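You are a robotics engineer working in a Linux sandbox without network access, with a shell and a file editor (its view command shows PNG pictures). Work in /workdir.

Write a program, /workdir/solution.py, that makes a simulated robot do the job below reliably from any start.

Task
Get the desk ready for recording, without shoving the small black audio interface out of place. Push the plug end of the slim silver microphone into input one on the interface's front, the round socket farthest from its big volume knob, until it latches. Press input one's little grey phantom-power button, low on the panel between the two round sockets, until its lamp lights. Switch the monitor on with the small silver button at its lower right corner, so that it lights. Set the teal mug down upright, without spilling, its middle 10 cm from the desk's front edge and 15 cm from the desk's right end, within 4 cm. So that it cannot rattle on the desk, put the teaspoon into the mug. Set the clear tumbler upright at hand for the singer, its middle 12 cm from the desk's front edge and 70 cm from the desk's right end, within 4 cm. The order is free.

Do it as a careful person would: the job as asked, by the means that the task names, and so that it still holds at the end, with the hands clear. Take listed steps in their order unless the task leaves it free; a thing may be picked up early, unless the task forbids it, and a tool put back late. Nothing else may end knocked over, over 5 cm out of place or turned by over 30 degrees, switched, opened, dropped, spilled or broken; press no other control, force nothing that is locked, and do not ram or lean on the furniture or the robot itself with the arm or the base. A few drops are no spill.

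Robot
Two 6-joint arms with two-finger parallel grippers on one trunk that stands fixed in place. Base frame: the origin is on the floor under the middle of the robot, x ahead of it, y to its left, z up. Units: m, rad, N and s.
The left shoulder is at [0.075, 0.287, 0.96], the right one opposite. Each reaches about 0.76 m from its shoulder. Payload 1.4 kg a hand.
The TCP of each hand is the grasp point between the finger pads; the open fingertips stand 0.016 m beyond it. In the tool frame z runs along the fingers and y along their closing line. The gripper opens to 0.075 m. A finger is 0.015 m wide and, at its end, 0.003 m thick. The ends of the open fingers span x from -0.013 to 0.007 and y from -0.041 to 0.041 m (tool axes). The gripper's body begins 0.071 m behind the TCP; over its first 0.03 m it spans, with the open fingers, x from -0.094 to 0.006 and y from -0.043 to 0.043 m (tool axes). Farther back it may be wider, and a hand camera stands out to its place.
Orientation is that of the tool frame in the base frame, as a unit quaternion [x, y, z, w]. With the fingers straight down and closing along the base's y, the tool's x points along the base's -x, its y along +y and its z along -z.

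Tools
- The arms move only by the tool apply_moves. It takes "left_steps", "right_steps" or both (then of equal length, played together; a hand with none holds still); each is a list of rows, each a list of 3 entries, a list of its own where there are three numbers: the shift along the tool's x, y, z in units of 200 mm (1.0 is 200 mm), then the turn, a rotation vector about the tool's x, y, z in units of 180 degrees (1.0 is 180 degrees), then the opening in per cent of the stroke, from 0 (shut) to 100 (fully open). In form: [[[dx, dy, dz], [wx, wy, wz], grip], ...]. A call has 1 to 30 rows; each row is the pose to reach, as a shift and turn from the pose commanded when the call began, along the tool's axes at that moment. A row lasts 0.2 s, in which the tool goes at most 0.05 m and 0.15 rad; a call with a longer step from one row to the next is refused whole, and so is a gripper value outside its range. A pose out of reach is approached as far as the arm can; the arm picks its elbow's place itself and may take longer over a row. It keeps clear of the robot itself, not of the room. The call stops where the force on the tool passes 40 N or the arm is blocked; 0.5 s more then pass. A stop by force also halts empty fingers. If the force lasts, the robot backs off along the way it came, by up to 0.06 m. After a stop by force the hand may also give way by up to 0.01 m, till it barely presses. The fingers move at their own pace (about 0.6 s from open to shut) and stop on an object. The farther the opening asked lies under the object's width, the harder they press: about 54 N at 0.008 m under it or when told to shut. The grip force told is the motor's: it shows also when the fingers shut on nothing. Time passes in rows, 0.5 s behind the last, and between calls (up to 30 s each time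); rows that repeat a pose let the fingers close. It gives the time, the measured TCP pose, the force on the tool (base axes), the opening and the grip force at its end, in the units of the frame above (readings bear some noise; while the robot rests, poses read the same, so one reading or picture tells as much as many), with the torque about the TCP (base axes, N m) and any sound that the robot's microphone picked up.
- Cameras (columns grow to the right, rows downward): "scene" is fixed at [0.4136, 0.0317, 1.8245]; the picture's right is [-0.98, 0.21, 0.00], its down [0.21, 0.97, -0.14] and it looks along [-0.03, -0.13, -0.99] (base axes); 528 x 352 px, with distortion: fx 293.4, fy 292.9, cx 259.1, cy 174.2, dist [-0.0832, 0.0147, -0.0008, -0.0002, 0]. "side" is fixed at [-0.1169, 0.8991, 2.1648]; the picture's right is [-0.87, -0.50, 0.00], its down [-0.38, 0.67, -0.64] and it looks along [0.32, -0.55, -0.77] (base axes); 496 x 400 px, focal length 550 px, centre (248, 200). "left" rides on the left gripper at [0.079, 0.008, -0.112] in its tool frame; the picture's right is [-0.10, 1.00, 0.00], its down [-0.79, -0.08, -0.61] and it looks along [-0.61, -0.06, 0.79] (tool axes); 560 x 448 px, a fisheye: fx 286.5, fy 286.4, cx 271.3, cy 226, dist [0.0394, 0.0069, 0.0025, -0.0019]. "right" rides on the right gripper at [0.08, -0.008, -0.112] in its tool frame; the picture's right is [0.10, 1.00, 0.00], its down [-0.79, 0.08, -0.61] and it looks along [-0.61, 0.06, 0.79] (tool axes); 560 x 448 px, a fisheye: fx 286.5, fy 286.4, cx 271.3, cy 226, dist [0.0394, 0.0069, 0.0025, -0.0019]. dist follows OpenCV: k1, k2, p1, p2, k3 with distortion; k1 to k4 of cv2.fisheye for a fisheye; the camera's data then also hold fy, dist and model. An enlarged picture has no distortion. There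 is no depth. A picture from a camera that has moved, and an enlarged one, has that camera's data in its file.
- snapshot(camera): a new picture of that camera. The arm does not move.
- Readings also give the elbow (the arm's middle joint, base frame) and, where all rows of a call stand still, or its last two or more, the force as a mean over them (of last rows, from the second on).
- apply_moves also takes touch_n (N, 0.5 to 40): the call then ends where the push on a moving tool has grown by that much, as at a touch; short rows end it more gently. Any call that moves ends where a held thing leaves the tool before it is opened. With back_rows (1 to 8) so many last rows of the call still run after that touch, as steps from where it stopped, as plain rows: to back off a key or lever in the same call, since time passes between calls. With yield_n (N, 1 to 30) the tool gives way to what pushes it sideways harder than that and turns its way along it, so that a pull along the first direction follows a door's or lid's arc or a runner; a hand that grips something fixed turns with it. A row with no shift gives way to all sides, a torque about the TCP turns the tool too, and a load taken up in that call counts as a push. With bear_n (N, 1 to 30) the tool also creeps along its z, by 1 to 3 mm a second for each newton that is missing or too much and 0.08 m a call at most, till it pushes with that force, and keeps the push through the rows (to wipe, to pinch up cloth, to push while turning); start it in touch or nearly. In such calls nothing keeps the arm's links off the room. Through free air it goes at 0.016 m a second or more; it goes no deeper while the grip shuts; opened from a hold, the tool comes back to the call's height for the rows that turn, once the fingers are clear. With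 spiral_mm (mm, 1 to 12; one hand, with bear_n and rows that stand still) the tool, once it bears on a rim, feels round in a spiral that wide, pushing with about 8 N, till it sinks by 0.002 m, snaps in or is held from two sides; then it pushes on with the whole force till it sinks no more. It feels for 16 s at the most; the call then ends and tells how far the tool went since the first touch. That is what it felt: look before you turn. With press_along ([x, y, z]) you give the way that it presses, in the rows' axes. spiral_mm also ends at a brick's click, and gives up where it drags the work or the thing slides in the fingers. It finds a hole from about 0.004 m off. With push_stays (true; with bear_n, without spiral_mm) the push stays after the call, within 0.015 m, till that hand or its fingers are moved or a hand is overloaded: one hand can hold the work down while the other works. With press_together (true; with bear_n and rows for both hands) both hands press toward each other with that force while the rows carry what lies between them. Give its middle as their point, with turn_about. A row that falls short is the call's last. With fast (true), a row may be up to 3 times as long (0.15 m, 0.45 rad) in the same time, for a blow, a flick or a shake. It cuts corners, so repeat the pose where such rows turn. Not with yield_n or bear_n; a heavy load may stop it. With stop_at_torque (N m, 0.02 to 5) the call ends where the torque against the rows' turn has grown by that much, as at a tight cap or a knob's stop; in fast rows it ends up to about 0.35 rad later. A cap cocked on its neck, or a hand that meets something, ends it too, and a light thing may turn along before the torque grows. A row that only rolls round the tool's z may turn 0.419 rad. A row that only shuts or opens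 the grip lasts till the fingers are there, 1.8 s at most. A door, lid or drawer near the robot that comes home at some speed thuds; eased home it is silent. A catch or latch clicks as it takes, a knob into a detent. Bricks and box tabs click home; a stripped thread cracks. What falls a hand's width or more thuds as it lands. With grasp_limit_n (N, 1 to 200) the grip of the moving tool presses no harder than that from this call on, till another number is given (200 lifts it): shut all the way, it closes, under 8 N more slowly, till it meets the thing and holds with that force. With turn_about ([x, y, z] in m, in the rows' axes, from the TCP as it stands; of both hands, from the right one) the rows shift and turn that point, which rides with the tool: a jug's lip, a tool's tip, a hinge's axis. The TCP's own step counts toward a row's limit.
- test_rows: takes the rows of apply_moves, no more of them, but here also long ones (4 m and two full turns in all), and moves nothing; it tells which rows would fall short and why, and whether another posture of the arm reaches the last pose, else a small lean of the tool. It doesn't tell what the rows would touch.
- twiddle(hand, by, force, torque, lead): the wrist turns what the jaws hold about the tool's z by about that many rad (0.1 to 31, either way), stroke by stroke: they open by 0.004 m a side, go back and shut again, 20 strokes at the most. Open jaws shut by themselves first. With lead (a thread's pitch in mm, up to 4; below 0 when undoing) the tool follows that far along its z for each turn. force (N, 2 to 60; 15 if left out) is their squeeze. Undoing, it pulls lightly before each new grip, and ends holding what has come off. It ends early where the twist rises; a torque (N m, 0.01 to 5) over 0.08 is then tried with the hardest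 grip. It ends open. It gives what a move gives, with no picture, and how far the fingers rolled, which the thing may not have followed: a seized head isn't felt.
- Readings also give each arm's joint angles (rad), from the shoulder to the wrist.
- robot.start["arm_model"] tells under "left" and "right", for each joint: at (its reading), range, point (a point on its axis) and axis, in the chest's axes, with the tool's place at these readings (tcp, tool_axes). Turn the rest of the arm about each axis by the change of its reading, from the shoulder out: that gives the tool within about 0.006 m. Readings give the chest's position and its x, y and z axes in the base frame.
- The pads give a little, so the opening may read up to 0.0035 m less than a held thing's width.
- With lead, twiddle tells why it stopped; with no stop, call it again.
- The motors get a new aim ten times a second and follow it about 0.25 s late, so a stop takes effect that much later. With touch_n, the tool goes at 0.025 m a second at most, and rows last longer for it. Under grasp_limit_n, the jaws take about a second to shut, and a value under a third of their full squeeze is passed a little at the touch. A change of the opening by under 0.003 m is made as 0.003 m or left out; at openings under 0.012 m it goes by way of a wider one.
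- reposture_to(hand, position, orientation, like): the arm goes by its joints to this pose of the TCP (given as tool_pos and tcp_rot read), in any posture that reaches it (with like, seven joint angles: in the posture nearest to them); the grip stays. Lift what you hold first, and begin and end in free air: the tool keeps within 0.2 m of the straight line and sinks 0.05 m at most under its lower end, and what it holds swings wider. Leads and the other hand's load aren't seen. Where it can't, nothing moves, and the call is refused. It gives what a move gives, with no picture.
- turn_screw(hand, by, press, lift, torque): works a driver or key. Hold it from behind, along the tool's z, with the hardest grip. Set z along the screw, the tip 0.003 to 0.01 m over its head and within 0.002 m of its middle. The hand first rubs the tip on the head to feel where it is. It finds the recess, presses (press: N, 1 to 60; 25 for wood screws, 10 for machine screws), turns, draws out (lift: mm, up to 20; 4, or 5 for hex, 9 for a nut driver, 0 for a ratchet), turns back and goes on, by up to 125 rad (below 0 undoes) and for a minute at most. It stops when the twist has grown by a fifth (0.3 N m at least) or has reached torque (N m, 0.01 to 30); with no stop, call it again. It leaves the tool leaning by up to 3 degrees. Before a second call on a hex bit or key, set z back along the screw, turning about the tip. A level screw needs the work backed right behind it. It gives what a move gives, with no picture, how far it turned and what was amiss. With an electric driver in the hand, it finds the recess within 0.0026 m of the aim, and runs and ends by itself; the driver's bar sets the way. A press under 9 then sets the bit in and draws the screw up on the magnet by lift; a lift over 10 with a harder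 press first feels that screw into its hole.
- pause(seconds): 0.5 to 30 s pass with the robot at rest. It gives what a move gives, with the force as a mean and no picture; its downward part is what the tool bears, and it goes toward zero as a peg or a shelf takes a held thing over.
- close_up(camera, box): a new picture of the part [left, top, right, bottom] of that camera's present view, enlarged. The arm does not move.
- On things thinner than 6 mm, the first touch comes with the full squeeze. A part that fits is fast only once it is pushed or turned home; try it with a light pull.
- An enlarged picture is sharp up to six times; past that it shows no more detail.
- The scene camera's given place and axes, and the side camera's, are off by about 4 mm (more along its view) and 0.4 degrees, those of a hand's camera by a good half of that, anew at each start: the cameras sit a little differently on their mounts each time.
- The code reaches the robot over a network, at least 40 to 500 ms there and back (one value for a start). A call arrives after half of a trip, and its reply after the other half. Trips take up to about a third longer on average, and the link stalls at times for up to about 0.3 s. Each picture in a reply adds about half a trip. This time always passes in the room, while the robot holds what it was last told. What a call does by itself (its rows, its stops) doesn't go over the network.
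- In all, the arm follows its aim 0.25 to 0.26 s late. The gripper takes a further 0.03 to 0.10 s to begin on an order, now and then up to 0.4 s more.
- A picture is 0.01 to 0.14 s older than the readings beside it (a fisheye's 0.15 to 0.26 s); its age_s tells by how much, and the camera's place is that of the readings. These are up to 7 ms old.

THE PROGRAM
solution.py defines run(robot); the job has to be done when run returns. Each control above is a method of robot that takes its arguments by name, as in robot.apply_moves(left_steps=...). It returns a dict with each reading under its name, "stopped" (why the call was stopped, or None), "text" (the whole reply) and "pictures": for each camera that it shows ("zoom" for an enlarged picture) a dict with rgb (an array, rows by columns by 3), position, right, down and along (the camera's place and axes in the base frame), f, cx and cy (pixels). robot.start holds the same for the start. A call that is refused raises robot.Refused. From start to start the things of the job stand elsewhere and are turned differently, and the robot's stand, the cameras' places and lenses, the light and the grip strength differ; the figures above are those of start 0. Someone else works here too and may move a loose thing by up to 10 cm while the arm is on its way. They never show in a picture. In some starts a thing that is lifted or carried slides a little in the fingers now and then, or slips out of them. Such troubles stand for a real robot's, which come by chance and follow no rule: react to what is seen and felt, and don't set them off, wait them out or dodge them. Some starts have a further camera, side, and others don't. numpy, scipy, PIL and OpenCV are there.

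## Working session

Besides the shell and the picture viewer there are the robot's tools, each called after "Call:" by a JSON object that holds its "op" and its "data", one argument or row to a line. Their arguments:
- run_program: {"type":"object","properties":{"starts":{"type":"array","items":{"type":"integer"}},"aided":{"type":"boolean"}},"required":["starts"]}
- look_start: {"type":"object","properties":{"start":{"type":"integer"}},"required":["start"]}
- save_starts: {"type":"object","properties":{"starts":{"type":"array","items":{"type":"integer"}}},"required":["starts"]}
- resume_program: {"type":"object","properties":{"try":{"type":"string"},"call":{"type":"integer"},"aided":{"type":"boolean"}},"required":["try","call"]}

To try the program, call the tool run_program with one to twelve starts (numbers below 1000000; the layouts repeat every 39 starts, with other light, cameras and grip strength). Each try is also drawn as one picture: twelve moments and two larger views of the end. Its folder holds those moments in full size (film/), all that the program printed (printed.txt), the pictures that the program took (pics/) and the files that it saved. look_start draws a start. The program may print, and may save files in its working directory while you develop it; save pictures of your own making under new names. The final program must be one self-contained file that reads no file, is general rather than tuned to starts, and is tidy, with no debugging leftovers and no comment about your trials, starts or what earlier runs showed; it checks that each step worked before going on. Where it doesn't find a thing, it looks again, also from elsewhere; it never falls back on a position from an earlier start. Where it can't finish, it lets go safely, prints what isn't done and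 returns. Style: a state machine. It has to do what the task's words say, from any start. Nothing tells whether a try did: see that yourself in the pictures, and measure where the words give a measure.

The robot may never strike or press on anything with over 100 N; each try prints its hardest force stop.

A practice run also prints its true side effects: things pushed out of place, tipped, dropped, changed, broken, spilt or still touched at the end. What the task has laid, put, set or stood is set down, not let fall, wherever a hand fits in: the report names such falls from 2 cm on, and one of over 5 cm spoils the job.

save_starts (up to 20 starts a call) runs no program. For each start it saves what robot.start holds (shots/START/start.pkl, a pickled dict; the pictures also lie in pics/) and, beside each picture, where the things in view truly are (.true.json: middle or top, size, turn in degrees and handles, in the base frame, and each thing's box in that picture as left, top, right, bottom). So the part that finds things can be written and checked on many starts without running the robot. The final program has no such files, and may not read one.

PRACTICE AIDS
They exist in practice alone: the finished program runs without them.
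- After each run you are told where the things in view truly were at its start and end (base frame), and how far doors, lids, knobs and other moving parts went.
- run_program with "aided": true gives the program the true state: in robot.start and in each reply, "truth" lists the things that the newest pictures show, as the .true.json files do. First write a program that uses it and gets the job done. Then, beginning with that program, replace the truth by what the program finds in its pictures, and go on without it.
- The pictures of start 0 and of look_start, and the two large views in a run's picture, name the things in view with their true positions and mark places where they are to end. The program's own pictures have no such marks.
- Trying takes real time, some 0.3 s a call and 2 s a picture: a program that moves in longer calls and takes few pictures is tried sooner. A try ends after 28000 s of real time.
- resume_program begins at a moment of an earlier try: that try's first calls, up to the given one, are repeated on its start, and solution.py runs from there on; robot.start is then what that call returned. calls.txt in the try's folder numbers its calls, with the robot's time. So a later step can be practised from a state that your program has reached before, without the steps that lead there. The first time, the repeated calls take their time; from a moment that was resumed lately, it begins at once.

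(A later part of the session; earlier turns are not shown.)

```bash
cd /workdir && wc -l src/* && cat src/20_arm.py
```

```text
   154 src/10_geometry.py
   374 src/20_arm.py
   188 src/30_faces.py
    37 src/32_fingers.py
    80 src/34_outlines.py
   314 src/36_things.py
    72 src/40_desk.py
   139 src/45_survey.py
   164 src/50_carrying.py
   151 src/55_spoon.py
   124 src/60_buttons.py
   247 src/65_plugging.py
   214 src/80_job.py
     4 src/90_run.py
  2262 total


# ---------------------------------------------------------------- arms

JOINTS = [0, 1, 3, 4, 5, 6]
STIFFNESS = np.array([80.0, 80.0, 80.0, 10.0, 10.0, 10.0])       # N m / rad
FRICTION_LAG = np.array([3.0, 13.0, 8.0, 6.0, 6.0, 4.0]) * 1e-3  # rad a sliding joint trails by
LEAST_BEND = 0.58                                 # of the elbow; straighter, its friction reads as a large force
LEEWAY_STEP, MOST_LEEWAY = 0.008, 0.024           # by which plans may cut into the margins kept for errors
STROKE = 0.075
ROW_TIME = 0.2
TRAVEL_HEIGHT = DESK_HEIGHT + 0.15                # over all that stands on the desk's front part
TIP = np.array([0.0, 0.0, 0.016])                 # middle of the shut fingers' ends, in tool axes

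# Points on the outside of one finger (y from its inner face) and of the rest of the hand, in tool axes.
BLADE = np.array([[5, 3, 16], [-5, 3, 16], [5, 5, 3], [-16, 5, 3], [5, 8, -9], [-28, 8, -9], [5, 15, -33],
                  [-22, 15, -33], [-50, 10, -33], [5, 30, -65], [-30, 30, -65], [-70, 10, -50], [-94, 10, -65]]) / 1000
HOUSING = np.array([[x, side * y, z] for side in (-1, 1) for x, y, z in (
    (10, 43, -75), (-44, 43, -75), (-97, 43, -75), (10, 15, -75), (-97, 15, -75), (-98, 20, -120),
    (30, 8, -130), (55, 8, -130), (78, 20, -130), (90, 20, -115), (104, 20, -133),
    (-14, 20, -160), (-76, 20, -160), (-5, 40, -210), (-105, 40, -200), (-44, 62, -200))]) / 1000
BODY_MARGIN = np.interp(HOUSING[:, 2], (-0.2, -0.11, -0.075), (0.014, 0.017, 0.034))


class Setback(Exception):
    """A step did not work out; the state machine decides what comes next."""


class NoWay(Setback):
    """No plan was found within the present margins."""


def hand_shape(opening):
    finger = BLADE + [0, opening / 2, 0]
    return np.vstack([finger, finger * [1, -1, 1], HOUSING])


class Chain:
    """Forward and inverse kinematics of one arm."""

    def __init__(self, model, chest):
        self.rest = np.array(model["at"])[JOINTS]
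        self.low, self.high = np.array(model["range"])[JOINTS].T
        self.low[2] = max(self.low[2], LEAST_BEND)
        self.points = chest(np.array(model["point"])[JOINTS])
        self.axes = unit(np.array(model["axis"])[JOINTS]) @ chest.R.T
        self.tool = chest @ Pose(model["tcp"], squared_up(np.array(model["tool_axes"]).T))
        self.base = self.points[0]

    def links(self, q):
        """The tool's pose, and a point on and the direction of each joint's axis."""
        R, t, points, axes = np.eye(3), np.zeros(3), [], []
        for point, axis, angle in zip(self.points, self.axes, q - self.rest):
            points.append(R @ point + t)
            axes.append(R @ axis)
            R = R @ turn(axis * angle)
            t = points[-1] - R @ point
        return Pose(t, R) @ self.tool, np.array(points), np.array(axes)

    def forward(self, q):
        return self.links(q)[0]

    def give(self, q, force, at):
        """How far the joints' aims must lead for the tool to push with force at a point."""
        _, points, axes = self.links(q)
        return np.cross(axes, at - points) @ force / STIFFNESS

    def nearest(self, pose, seed=None, margin=0.0, lever=0.2):
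        """The joint angles that come nearest to a pose, and by how much they miss it; lever (m) weighs the turn."""
        if seed is None:
            swing = (bearing(pose.p - self.base) - bearing(self.tool.p - self.base)) * self.axes[0, 2]
            seed = np.array([self.rest[0] + swing, 0.6, 1.5, 0.5, 1.57, 0.0])
        low, high = self.low + margin, self.high - margin
        q = np.clip(seed, low, high)
        for _ in range(40):
            tool, points, axes = self.links(q)
            miss = np.r_[pose.p - tool.p, lever * turn_of(pose.R @ tool.R.T)]
            jac = np.vstack([np.cross(axes, tool.p - points).T, lever * axes.T])
            for _ in range(2):
                step = np.linalg.solve(jac.T @ jac + 1e-5 * np.eye(6), jac.T @ miss)
                jac[:, ((q <= low) & (step < 0)) | ((q >= high) & (step > 0))] = 0
            if np.abs(step).max() < 2e-5:
                break
            q = np.clip(q + step * min(1.0, 0.4 / np.abs(step).max()), low, high)
        return q, np.linalg.norm(miss)

    def solve(self, pose, seed=None, margin=0.0):
        """Joint angles for a pose, or None where the arm cannot take it."""
        q, miss = self.nearest(pose, seed, margin)
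        return q if miss < 0.001 else None


class Arm:
    """One arm. It keeps track of the commanded pose, which the soft joints trail."""

    def __init__(self, rig, side):
        self.rig, self.side = rig, side
        self.sign = 1.0 if side == "left" else -1.0
        start = rig.reply
        chest = Pose(start["chest position"], squared_up(np.array(start["chest axes"]).T))
        self.chain = Chain(start["arm_model"][side], chest)
        self.aim = self.pose
        self.opening = self.width
        self.sliding = np.zeros(6)          # the way each joint last slid
        self.free_lead = np.zeros(6)        # the joints' lead when the hand last hung free
        self.way_in = np.zeros(6)           # how far each joint goes in a run-up
        self.pressing = False
        self.mount = self.pose.inverse() @ Picture(start["pictures"][side]).pose
        self.rest_pose = Pose([0.0, self.sign * 0.62, 1.0], tool_turn(self.sign * 120 * DEGREE, 0))

    def reading(self, name):
        return self.rig.reply[f"{self.side}_{name}"]

    @property
    def pose(self):
        return Pose(self.reading("tool_pos"), Rotation.from_quat(self.reading("tcp_rot")).as_matrix())

    @property
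    def width(self):
        return float(self.reading("gripper_width"))

    @property
    def holds(self):
        """Whether the fingers were told to shut and have something between them."""
        return self.opening == 0 and self.width > 0.0009

    @property
    def joints(self):
        read = np.array(self.reading("joint angles"))[JOINTS]
        solved = self.chain.solve(self.pose, read)
        return read if solved is None or np.abs(solved - read).max() > 0.02 else solved

    def outward(self, point):
        """The direction from the shoulder to a point, as an angle."""
        return bearing(point - self.chain.base)

    def meets_body(self, pose):
        """Whether the hand would come too near the shoulder, or the slab that bears both arms."""
        x, y, z = (pose(HOUSING) - self.chain.base).T
        shoulder = x ** 2 + y ** 2 + np.maximum(z - 0.06, 0) ** 2 < 0.08 ** 2
        beyond = np.array([x - 0.10 + self.rig.leeway, self.sign * y - 0.13, z + 0.059])
        return bool(np.any(shoulder | (np.linalg.norm(np.maximum(beyond, 0), axis=0) < BODY_MARGIN)))

    def reaches(self, *poses):
        """Whether the arm can take all these poses with some room left in every joint."""
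        q = None
        for pose in poses:
            q = None if self.meets_body(pose) else self.chain.solve(pose, q, margin=0.075 - 3 * self.rig.leeway)
            if q is None:
                return False
        return True

    def solve(self, pose, seed=None):
        q = self.chain.solve(pose, self.joints if seed is None else seed)
        if q is None:
            q = self.chain.solve(pose)
        if q is None:
            raise Setback(f"the {self.side} arm cannot reach {np.round(pose.p, 2)}")
        return q

    def aimed_joints(self):
        return self.chain.nearest(self.aim, self.joints)[0]

    def lead(self):
        """How far the joints' aims lie ahead of the joints."""
        return self.aimed_joints() - self.joints

    def hanging_lead(self):
        """The present lead, which must not come from touching something unawares."""
        lead = self.lead()
        if not self.pressing and np.any(np.abs(lead) > FRICTION_LAG + 0.045):
            raise Setback(f"the {self.side} hand has run into something")
        return lead

    def within_range(self, q):
        """The pose of the joint angles nearest to these that the arm can take."""
        return self.chain.forward(np.clip(q, self.chain.low + 0.003, self.chain.high - 0.003))

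    def play(self, poses, **options):
        """Command one pose a row."""
        before = self.joints
        for first in range(0, len(poses), 30):
            chunk = poses[first:first + 30]
            back = self.aim.inverse()
            grip = float(np.clip(100 * self.opening / STROKE, 0, 100))
            rows = [[(step.p / 0.2).tolist(), (turn_of(step.R) / np.pi).tolist(), grip]
                    for step in (back @ pose for pose in chunk)]
            reply = self.rig.call("apply_moves", **{f"{self.side}_steps": rows}, **options)
            short = re.search(r"out of reach.*?row (\d+)", reply["text"])
            self.aim = chunk[int(short[1]) - 1 if short else -1]
            if reply["stopped"]:
                for arm in self.rig.arms.values():
                    arm.aim, arm.pressing = arm.pose, False
            if short:
                self.rig.leeway = max(self.rig.leeway - LEEWAY_STEP, -LEEWAY_STEP)
            if reply["stopped"] or short:
                self.sliding = np.zeros(6)
                raise Setback(f"the {self.side} arm stopped early: {reply['stopped'] or 'out of reach'}")
        moved = self.joints - before
        self.sliding = np.where(np.abs(moved) > 0.003, np.sign(moved), self.sliding)

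    def glide(self, *path, speed=0.15, spin=0.55, rest=0):
        """Straight lines from the commanded pose through these, easing in and out."""
        path = [self.aim, *path]
        times = [max(d / speed, a / spin) for d, a in (u.gap(v) for u, v in zip(path, path[1:]))]
        clock = np.r_[0.0, np.cumsum(np.maximum(times, 1e-6))]
        ramp = 2 if clock[-1] > 3 * ROW_TIME else 0
        pace = np.convolve(np.ones(int(np.ceil(clock[-1] / ROW_TIME))), np.ones(ramp + 1))
        poses = []
        for place in np.interp(np.cumsum(pace) / pace.sum() * clock[-1], clock, np.arange(len(path))):
            i = min(int(place), len(path) - 2)
            poses.append(path[i].toward(path[i + 1], place - i))
        self.play(poses + poses[-1:] * rest)

    def joint_path(self, start, end):
        count = int(np.abs(end - start).max() / 0.08) + 1
        return [self.within_range(start + (end - start) * (i + 1) / count) for i in range(count)]

    def aim_joints(self, q, **pace):
        self.glide(*self.joint_path(self.aimed_joints(), q), **pace)

    def column(self, q, rise):
        """Joint angles on the way straight up; the wrist gives where it cannot keep its turn."""
        start, way = self.chain.forward(q), [q]
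        for height in np.linspace(0, rise, int(rise / 0.02) + 2)[1:]:
            way.append(self.chain.nearest(start.shifted(height * EZ), way[-1], margin=0.01, lever=0.04)[0])
        return way

    def travel(self, goal, load=np.zeros((0, 3)), speed=0.22):
        """Straight up, across above the things on the desk, and straight down; load is points in tool axes."""
        shape = np.vstack([hand_shape(self.opening), load])
        ends = self.aimed_joints(), self.solve(goal, self.chain.nearest(goal)[0])
        rises = [TRAVEL_HEIGHT - self.chain.forward(q)(shape)[:, 2].min() for q in ends]
        for extra in np.arange(0, 0.13, 0.03):
            up, down = (self.column(q, max(rise + extra, 0)) for q, rise in zip(ends, rises))
            across = self.joint_path(up[-1], down[-1])
            if all(pose(shape)[:, 2].min() > TRAVEL_HEIGHT - 0.01 and not self.meets_body(pose) for pose in across):
                break
        if rises[0] + extra > 0:
            self.glide(*map(self.chain.forward, up), speed=min(speed, 0.15))
        self.glide(*across, speed=speed)
        self.glide(*map(self.chain.forward, down[::-1]), speed=min(speed, 0.15), rest=1)

    def follow(self, path, **pace):
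        """Take the hand itself along a path: the present lead, which bears any load, is kept."""
        q, lead, aims = self.joints, self.hanging_lead(), []
        for pose in path:
            q = self.solve(pose, q)
            aims.append(self.within_range(q + lead))
        self.glide(*aims, **pace)

    def step_to(self, pose, speed=0.05, lead=None):
        """A short, exact move: the lead is kept, but for the friction of the joints that turn round."""
        q = self.joints
        target = self.solve(pose, q)
        way = np.where(np.abs(target - q) > 0.002, np.sign(target - q), self.sliding)
        lead = (self.hanging_lead() if lead is None else lead) + (way - self.sliding) * FRICTION_LAG
        self.glide(self.within_range(q + lead), self.within_range(target + lead), speed=speed, spin=0.4, rest=1)
        self.sliding = way

    def run_up(self, pose):
        """Come to a pose with all joints sliding, so that friction errs alike each time."""
        aim = self.solve(pose) + self.free_lead
        self.glide(self.within_range(aim - self.way_in), speed=0.06, rest=1)
        self.play([self.within_range(aim - self.way_in * max(1 - row / 7, 0)) for row in range(1, 9)])
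        self.sliding = np.sign(self.way_in)

    def miss(self, pose, point, way):
        """How far a point of the tool lies from its place at a pose, sideways to a direction."""
        off = self.pose(point) - pose(point)
        return off - way * (off @ way)

    def line_up(self, pose, way, point, tolerance):
        """Run up to a pose in free air, from which the hand is to go on along a way, till a point of it is in line."""
        q = self.solve(pose)
        onward = self.solve(pose.shifted(0.01 * way), q) - q
        self.way_in = np.where(onward < 0, -1, 1) * np.maximum(np.abs(onward), 0.012 + 2 * FRICTION_LAG)
        self.free_lead = self.hanging_lead()
        for gain in (1.0, 0.7, 0.6, 0.5, 0.5, 0.5):
            self.run_up(pose)
            self.free_lead += gain * (self.hanging_lead() - self.free_lead)
            note("  line", (self.pose(point) - pose(point)) * 1e3)
            if np.linalg.norm(self.miss(pose, point, way)) < tolerance:
                break

    def poise(self):
        """Note the lead that the hand needs while it touches nothing."""
        self.free_lead = self.lead()

    def lean(self, force, at, pose=None, speed=0.04):
        """Aim the joints past a pose, or past where they are, so that the tool pushes with force at a point."""
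        q = self.joints if pose is None else self.solve(pose)
        self.pressing = bool(np.any(force))
        self.aim_joints(q + self.free_lead + self.chain.give(self.joints, force, at), speed=speed, spin=0.25, rest=2)

    def relax(self):
        self.lean(np.zeros(3), self.pose.p)

    def draw_back(self, pose, speed=0.05):
        """Stop pushing and go straight to a pose in free air."""
        self.pressing = False
        self.step_to(pose, speed, self.free_lead)

    def touch_down(self, depth, step=0.003):
        """Sink until the hand stays behind its command, as it does on something solid."""
        start, height = self.aim, self.pose.p[2]
        self.poise()
        for sunk in np.arange(step, depth + step, step):
            self.glide(start.shifted(-sunk * EZ), speed=0.03, rest=1)
            if self.pose.p[2] - (height - sunk) > 0.004:
                return
        raise Setback(f"the {self.side} hand felt nothing under it")

    def grip(self, opening, **options):
        self.opening = opening
        self.play([self.aim] * 2, **options)

    def park(self):
        """Wait beside the desk, out of the cameras' way, with the commanded pose known anew."""
        if self.aim.gap(self.rest_pose)[0] > 0.001:
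            self.opening = max(self.opening, 0.02)
            self.travel(self.rest_pose)
            self.settle_at(self.rest_pose)

    def settle_at(self, pose):
        orientation = Rotation.from_matrix(pose.R).as_quat()
        self.rig.call("reposture_to", hand=self.side, position=pose.p.tolist(), orientation=orientation.tolist())
        self.aim = pose


class Rig:
    """The robot: its last readings, what it has heard, both arms and the cameras."""

    def __init__(self, robot):
        self.robot, self.reply, self.heard, self.leeway = robot, robot.start, "", 0.0
        self.scene_error = np.zeros(3)      # of the scene camera's stated place, as the hands find it
        self.left, self.right = Arm(self, "left"), Arm(self, "right")
        self.arms = {"left": self.left, "right": self.right}

    def call(self, name, **arguments):
        try:
            reply = getattr(self.robot, name)(**arguments)
        except self.robot.Refused as refusal:
            raise Setback(f"{name} was refused: {refusal}") from None
        if "left_tool_pos" in reply:
            self.reply = reply
        self.heard += f"{reply.get('heard', '')} "
        return reply

    def lens(self, camera):
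        """A camera as it stands now, for working out where things will show."""
        lens = Picture(self.robot.start["pictures"][camera])
        if camera in self.arms:
            lens.pose = self.arms[camera].pose @ self.arms[camera].mount
        elif camera == "scene":
            lens.pose = lens.pose.shifted(self.scene_error)
        return lens

    def _picture(self, camera, data):
        return Picture(data, self.lens(camera).pose.p)

    def snapshot(self, camera):
        return self._picture(camera, self.call("snapshot", camera=camera)["pictures"][camera])

    def close_up(self, camera, points, radius=0.0):
        """An enlarged picture that takes in these points and so much room around them."""
        lens = self.lens(camera)
        around = np.vstack([lens.pose.R.T[:2], -lens.pose.R.T[:2]]) * radius
        pixels = lens.pixel(np.reshape(points, (-1, 1, 3)) + around).reshape(-1, 2)
        low, high = np.maximum(pixels.min(0), 0), np.minimum(pixels.max(0), lens.size)
        if np.any(high - low < 8):
            raise Setback(f"the {camera} camera does not cover {np.round(np.mean(np.atleast_2d(points), 0), 2)}")
        box = [int(v) for v in np.r_[np.floor(low), np.ceil(high)]]
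        return self._picture(camera, self.call("close_up", camera=camera, box=box)["pictures"]["zoom"])
```

```bash
cd /workdir && cat src/60_buttons.py src/65_plugging.py
```

```text
# ---------------------------------------------------------------- buttons

PHANTOM_OPENING = 0.055
PAST_THE_CLICK = (1.0, 2.0)                       # N more, which take a button to the end of its travel


class Fingering:
    """How a hand meets a face's button: its turn, the point of it that touches (in tool axes),
    and the least gap at which it is clear of the face's other controls and can still see it."""

    def __init__(self, face, R, tip, standoff):
        self.face, self.R, self.tip, self.standoff = face, R, np.asarray(tip, float), standoff

    def at(self, pose, gap):
        """The tool's pose with that point so far before the button of a face at a pose."""
        return Pose(pose(self.face.button + gap * EZ) - self.R @ self.tip, self.R)


def look_at_face(rig, arm, face, pose, reach=25, spread=0.15, play=0.05):
    picture = rig.close_up(arm.side, pose(np.array(face.middle) / 1000), face.extent + reach / 2000)
    return face.find(picture, pose, reach, spread, play), picture


def press(rig, arm, fingering, pose, forces):
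    """Line the finger up before a button by sight, press it home and draw straight back."""
    face, tip, standoff = fingering.face, fingering.tip, fingering.standoff
    arm.step_to(fingering.at(pose, standoff + 0.012))
    pose = look_at_face(rig, arm, face, pose, 12, 0.07)[0]
    inward = -pose.R[:, 2]
    arm.line_up(fingering.at(pose, standoff), inward, tip, 0.002)
    pose = look_at_face(rig, arm, face, pose, 10, 0.07)[0]
    note("gap", (pose.inverse()(arm.pose(tip)) - face.button) * 1e3)
    if np.linalg.norm(arm.miss(fingering.at(pose, standoff), tip, inward)) > 0.001:
        arm.line_up(fingering.at(pose, standoff), inward, tip, 0.001)

    def push(force):
        arm.lean(force * inward, arm.pose(tip), fingering.at(pose, -0.0012), speed=0.02)
        note("press", force, (pose.inverse()(arm.pose(tip)) - face.button) * 1e3, tr("box"))

    try:
        for force in forces:
            push(force)
            if "click" in rig.heard:
                for more in PAST_THE_CLICK:
                    push(force + more)
                break
    finally:
        arm.draw_back(fingering.at(pose, 0.035))
        note("out", (pose.inverse()(arm.pose(tip)) - face.button) * 1e3)


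def plan_phantom(desk, arm):
    """A fingering, and a pose to come from that keeps clear of the hand on the lid; or None.

    The open hand lies on its side and presses with its lower finger, which passes under the gain knob.
    """
    panel = desk.panel()
    for pitch, swing in product((70, 65), (-14, -20, -26, -8)):
        R = tool_turn(bearing(-panel.R[:, 2]) + swing * DEGREE, pitch * DEGREE, -90 * DEGREE)
        fingering = Fingering(PANEL, R, [0.0015, PHANTOM_OPENING / 2 - 0.0003, TIP[2]], 0.013)
        gate = fingering.at(panel, 0.04).shifted(0.03 * EZ - 0.06 * panel.R[:, 0])
        poses = [fingering.at(panel, 0.0), fingering.at(panel, 0.045), gate]
        if arm.reaches(*poses) and all(
                desk.clearance(pose(hand_shape(PHANTOM_OPENING)), (INTERFACE,)) > 0.008 for pose in poses):
            return fingering, gate
    return None


def press_phantom(rig, desk, plan):
    arm, panel, (fingering, gate) = rig.left, desk.panel(), plan
    arm.opening = PHANTOM_OPENING
    arm.travel(gate)
    try:
        arm.follow([fingering.at(panel, 0.045).shifted(0.01 * EZ)], speed=0.08, rest=2)
        panel = look_at_face(rig, arm, PANEL, panel, 35, 0.2, 0.15)[0]
        press(rig, arm, fingering, panel, (0, 0.8, 1.6, 2.4))
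        note("pic", rig.close_up(arm.side, panel([0.04, 0, 0]), 0.07), tr("box"))
    finally:
        arm.glide(gate, speed=0.08)


def find_bezel(rig, desk, arm):
    """Look along the back of the desk for the monitor's lower right corner."""
    for along, height in ((0.6, 0.15), (0.6, 0.25), (0.8, 0.15), (0.4, 0.15)):
        wall = desk.corner @ Pose([0.45, along, height], turn(EZ * BEZEL.curl) @ np.c_[-EY, EZ, -EX])
        lookout = desk.corner @ Pose([0.24, along, height + 0.08], tool_turn(0, 55 * DEGREE))
        if arm.reaches(lookout):
            arm.travel(lookout)
            with suppress(Setback):
                picture = rig.close_up(arm.side, wall([[-0.15, -0.08, 0], [0.15, 0.08, 0]]))
                return BEZEL.find(picture, wall, 130, 0.3, 0.08)
    raise Setback(f"{BEZEL.name} is not in sight")


def monitor_fingering(desk, arm, bezel):
    """The shut fingers point at the button nearly level, so that the camera under them can see it."""
    tilted, level = (Fingering(BEZEL, tool_turn(bearing(-bezel.R[:, 2]), pitch * DEGREE), TIP, 0.028) for pitch in (84, 90))
    fingering = tilted if arm.reaches(tilted.at(bezel, -0.02)) else level
    if min(desk.hand_room(fingering.at(bezel, gap), 0.0) for gap in (0.0, 0.065)) < 0.008:
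        raise Setback(f"something is in the way of {BEZEL.name}")
    return fingering


def switch_monitor_on(rig, desk):
    """Press the monitor's button unless its lamp is lit. Gives whether the lamp is lit then."""
    arm = rig.left
    arm.opening = 0.0
    bezel = find_bezel(rig, desk, arm)
    note("bezel", (bezel.p - desk.corner.p) * 1e3)
    fingering = monitor_fingering(desk, arm, bezel)
    arm.follow([fingering.at(bezel, 0.065)], speed=0.12, rest=2)
    try:
        bezel, picture = look_at_face(rig, arm, BEZEL, bezel, 35, 0.2)
        note("bezel", (bezel.p - desk.corner.p) * 1e3)
        if not BEZEL.lit(picture, bezel):
            rig.heard = ""
            press(rig, arm, fingering, bezel, (0, 1, 2, 3, 4))
            arm.step_to(fingering.at(bezel, 0.065))
            bezel, picture = look_at_face(rig, arm, BEZEL, bezel)
    finally:
        arm.glide(arm.aim.shifted(0.07 * bezel.R[:, 2] + 0.03 * EZ))
    return BEZEL.lit(picture, bezel)


# ---------------------------------------------------------------- the microphone and the interface

MIC_OPENING, CLOSE_OPENING = 0.045, 0.032
PLUG_GRIP = Pose([0.022, 0, 0.009], tool_turn(0, 35 * DEGREE))     # the tool's pose in the lying microphone's axes
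BEST_ROLL, ROLL_PLAY = 0.2, 0.33                                   # of its slot; else the fingers hide the panel
RIM, ENTERED, SEATED = -0.0025, -0.0045, -0.0122                   # gaps of the plug's end on its way home
AIMS = np.array([(-0.5, 0), (0, 0.2), (-1, 0), (-0.5, 0.6), (-0.5, -0.6), (-1.6, 0)]) / 1000        # up, left
LID_FORCE = 13.0


def bear_on_lid(arm, panel, force=LID_FORCE):
    """Press down, and a little to the left, away from the lead that props up the interface's other end."""
    arm.lean(-force * (EZ + 0.13 * panel.R[:, 0]), arm.pose(TIP))


def steady_interface(rig, desk):
    """Press on the lid with the right hand, so that the interface cannot slide.

    The hand comes from as far to the side as the arm reaches, which leaves the other hand most room.
    """
    arm, panel = rig.right, desk.panel()
    spot = panel([0.05, 0.0215, -0.058])
    turns = (tool_turn(*np.radians([yaw, 60 - yaw / 5, 38])) for yaw in range(80, 35, -5))
    poses = (Pose(spot - R @ TIP, R) for R in turns)
    pose = next((pose for pose in poses if arm.reaches(pose.shifted([0.012, 0.012, 0.045]), pose)), None)
    if pose is None:
        raise NoWay("the interface is out of reach")
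    arm.opening = 0.0
    arm.travel(pose.shifted(0.045 * EZ))
    arm.glide(pose.shifted(0.03 * EZ), speed=0.03, rest=2)
    arm.touch_down(0.056, 0.004)
    note("touch", (arm.pose(TIP) - spot) * 1e3)
    for force in (3, LID_FORCE):
        bear_on_lid(arm, panel, force)
    note("hold", (arm.pose(TIP) - spot) * 1e3, tr("box"))
    if arm.pose(TIP)[2] < spot[2] - 0.025:
        raise Setback("the fingers are not on the interface's lid")


def can_grip_microphone(desk, arm, mic, tool):
    hand = mic @ tool
    return (desk.hand_room(hand, MIC_OPENING, (MIC,)) > 0.008
            and arm.reaches(*(hand.shifted(rise * EZ) for rise in (0, 0.03, 0.065))))


def ready_to_plug(desk, arm, mic):
    """Whether the arm can take the microphone from this pose straight to the socket."""
    before = plug_pose(desk.panel(), 0.03)
    way = [mic.shifted(0.015 * EZ).toward(Pose(before.p, turn(EZ * bearing(before.R[:, 0]))), share)
           for share in np.linspace(0, 1, 10)]
    return (abs(wrap(bearing(mic.R[:, 0]) - bearing(before.R[:, 0]))) < 0.8
            and can_grip_microphone(desk, arm, mic, PLUG_GRIP) and arm.reaches(*(pose @ PLUG_GRIP for pose in way))
            and all(desk.room(MIC, pose) > 0.006 and desk.hand_room(pose @ PLUG_GRIP, 0.02, (MIC,)) > 0.006 for pose in way))


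def plan_shifting(rig, desk):
    """An arm, a grip and a way that lay the microphone where it is ready to be plugged in; or None."""
    mic = desk.place(MIC)
    spots = [desk.corner @ Pose([x, y, MIC.level], np.eye(3))
             for x in np.arange(0.085, 0.15, 0.01) for y in np.arange(0.56, 0.72, 0.02)]
    spots = [spot for spot in sorted(spots, key=lambda spot: flat_distance(spot.p, mic.p))
             if desk.room(MIC, spot) > 0.015 and ready_to_plug(desk, rig.left, spot.shifted(-0.01 * EX))]
    for arm, pitch, along, yaw in product((rig.left, rig.right), (10, 0, 20, 32), (0.02, 0.035, 0.0), (0.0, np.pi)):
        tool = Pose([along, 0, 0.0105], tool_turn(yaw, pitch * DEGREE))
        if can_grip_microphone(desk, arm, mic.shifted(-0.006 * EX), tool):
            for spot in spots:
                way = can_grip_microphone(desk, arm, spot, tool) and low_way(desk, arm, MIC, tool.inverse(), mic, spot)
                if way:
                    return arm, tool, spot, way
    return None


def leant(tool, lean):
    """A grip swung about the microphone's axis, and shallower, so that the lower finger clears the desk."""
    return rolled(lean) @ tool.shifted(0.008 * abs(lean) * EZ)


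def reach_for_microphone(rig, desk, arm, tool):
    """Bring the open hand just over it. Gives its pose as seen from there; its roll is noted."""
    arm.opening = MIC_OPENING
    arm.travel((desk.places[MIC] @ tool).shifted(0.065 * EZ))
    seen = look_from_hand(rig, desk, arm, MIC)
    desk.mic_roll = roll_of(seen)
    note("mic", (seen.p - desk.places[MIC].p) * 1e3, np.degrees(turn_of(seen.R)))
    return seen


def pick_microphone(rig, arm, seen, tool):
    """Grip it and lift it a little. Gives the hand's pose at the grip, and the microphone's in the tool's axes."""
    arm.step_to((Pose(seen.p, turn(EZ * bearing(seen.R[:, 0]))) @ tool).shifted(0.025 * EZ))
    seen = look_at(rig, arm.side, MIC, seen, 0.012)
    goal = Pose(seen.p, turn(EZ * bearing(seen.R[:, 0]))) @ tool
    arm.opening = CLOSE_OPENING
    for rise in (0.012, 0.0):
        arm.step_to(goal.shifted(rise * EZ))
    note("grip", goal.inverse()(arm.pose.p) * 1e3, np.degrees(turn_of(seen.R)))
    hand = arm.pose
    arm.grip(0.0, grasp_limit_n=200)
    arm.glide(arm.aim.shifted(0.022 * EZ), speed=0.05, rest=1)
    return hand, hand.inverse() @ seen


def shift_microphone(rig, desk, plan):
    """Lay it on the planned spot; the hand leans one way to take it and the other to lay it, to roll its slot up."""
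    arm, tool, spot, way = plan
    seen = reach_for_microphone(rig, desk, arm, tool)
    lean = float(np.clip(wrap(desk.mic_roll - BEST_ROLL) / 2, -0.28, 0.28))
    hand, grip = pick_microphone(rig, arm, seen, leant(tool, lean))
    try:
        look_in_hand(rig, arm, MIC, grip)
        end = spot.shifted(desk.offset) @ leant(tool, -lean)
        arm.follow([*(pose.shifted(desk.offset) for pose in way), end.shifted(0.02 * EZ)], speed=0.08, rest=1)
        hand, desk.places[MIC], desk.mic_roll = end, spot, desk.mic_roll - 2 * lean
    finally:
        if arm.holds:
            lay_down(arm, hand, CLOSE_OPENING)


def slot_is_up(desk):
    return abs(desk.mic_roll - BEST_ROLL) < ROLL_PLAY


def plug_pose(panel, gap, aside=(0.0, 0.0)):
    """The microphone's pose with its plug's end so far before socket one, and its slot toward the latch."""
    return panel @ Pose([-aside[1], aside[0], gap], np.c_[EY, -EX, EZ]) @ MIC.END.inverse()


class Plugging:
    """Guides the held microphone into socket one; both are seen in the same pictures."""

    def __init__(self, rig, arm, panel, grip):
        self.rig, self.arm, self.panel, self.grip = rig, arm, panel, grip

    @property
    def plug(self):
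        return self.arm.pose @ self.grip @ MIC.END

    @property
    def out(self):
        return self.panel.R[:, 2]

    def hand(self, gap, aside=(0.0, 0.0)):
        return plug_pose(self.panel, gap, aside) @ self.grip.inverse()

    @property
    def gap(self):
        """Between the plug's end and the panel."""
        return self.panel.inverse()(self.plug.p)[2]

    def measure(self, reach=15, spread=0.07, play=0.03):
        """Look anew at the panel and the microphone. Gives the gap."""
        points = np.vstack([self.panel([[0.095, 0, 0], [-0.02, 0.02, 0]]), self.plug([0, 0, 0.11])])
        picture = self.rig.close_up(self.arm.side, points, reach / 1200)
        self.panel = PANEL.find(picture, self.panel, reach, spread, play)
        pose, share = MIC.held(picture, self.arm.pose @ self.grip)
        if share < MIC.least_held_share:
            raise Setback("the microphone has slipped in the hand")
        self.grip = self.arm.pose.inverse() @ pose
        note("plug", self.panel.inverse()(self.plug.p) * 1e3, np.degrees(turn_of(plug_pose(self.panel, 0).R.T @ pose.R)).round(0), share, tr("box"))
        return self.gap

    def approach(self):
        self.arm.follow([self.hand(0.032, (0.006, 0.022))], speed=0.08, rest=2)
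        self.measure(30, 0.15, 0.15)
        self.arm.step_to(self.hand(0.02))
        self.measure()
        self.arm.line_up(self.hand(0.004), -self.out, self.grip(MIC.END.p), 0.002)
        self.measure()

    def enter(self):
        """Run up to places around the socket's middle until the plug sinks in under a light push."""
        drift = np.zeros(3)
        for aside in np.tile(AIMS, (3, 1)):
            goal = self.hand(RIM - 0.0005, aside)
            self.arm.run_up(goal.shifted(-drift))
            miss = self.arm.miss(goal, self.grip(MIC.END.p), self.out)
            drift += 0.4 * miss
            note("  aim", aside * 1e3, self.panel.inverse()(self.plug.p) * 1e3)
            if np.linalg.norm(miss) < 0.0015:
                self.arm.lean(-3 * self.out, self.plug.p)
                if self.measure(20, 0.1, 0.08) < ENTERED:
                    return
                self.arm.draw_back(self.hand(0.004))
        raise Setback("the plug does not find the socket")

    def push(self, force):
        """Push along the socket's axis, turning the microphone into line about its plug's end."""
        if not self.rig.right.pressing:
            bear_on_lid(self.rig.right, self.panel)
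        lined_up = Pose(self.plug.p, (plug_pose(self.panel, 0) @ MIC.END).R) @ (self.grip @ MIC.END).inverse()
        self.arm.lean(-force * self.out, self.plug.p, lined_up)

    def latch(self):
        """Push harder and harder till it snaps home, unless the interface gives way.

        A jolt that stops the arms only ends that push.
        """
        start = self.panel.p
        for force in (4, 5, 6, 7, 8, 9, 10, 12):
            with suppress(Setback):
                self.push(force)
            note("push", force)
            if "snap" in self.rig.heard or not SEATED < self.measure(20, 0.1, 0.08) < ENTERED:
                break
            note("slid", (start - self.panel.p) @ self.out * 1e3)
            if (start - self.panel.p) @ self.out > 0.014:
                break
        self.arm.relax()
        if "snap" not in self.rig.heard:
            self.push(-3)
            home = self.measure() < SEATED
            self.arm.relax()
            if not home:
                raise Setback("the plug has not latched")

    def back_out(self):
        if self.arm.pressing:
            self.arm.relax()
        if self.gap < 0.01:
            self.arm.draw_back(self.arm.pose.shifted((0.025 - self.gap) * self.out), speed=0.03)


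def plug_microphone(rig, desk):
    arm = rig.left
    seen = reach_for_microphone(rig, desk, arm, PLUG_GRIP)
    if not slot_is_up(desk):
        raise Setback("the microphone has rolled")
    hand, grip = pick_microphone(rig, arm, seen, PLUG_GRIP)
    plugging, rig.heard = Plugging(rig, arm, desk.panel(), grip), ""
    try:
        plugging.grip = look_in_hand(rig, arm, MIC, grip)
        plugging.approach()
        plugging.enter()
        plugging.latch()
    except Setback:
        if "snap" not in rig.heard:
            if arm.holds:
                plugging.back_out()
                arm.follow([hand.shifted(0.02 * EZ)], speed=0.08, rest=1)
                lay_down(arm, hand, CLOSE_OPENING)
            raise
    desk.places[MIC] = plug_pose(desk.panel(), SEATED)
    arm.grip(CLOSE_OPENING)
    arm.glide(arm.aim.shifted(0.035 * EZ + 0.005 * plugging.out), speed=0.05, rest=1)
    note("pic", rig.close_up(arm.side, plugging.panel([0.03, 0, 0.02]), 0.07), tr("mic"), tr("box"))
```

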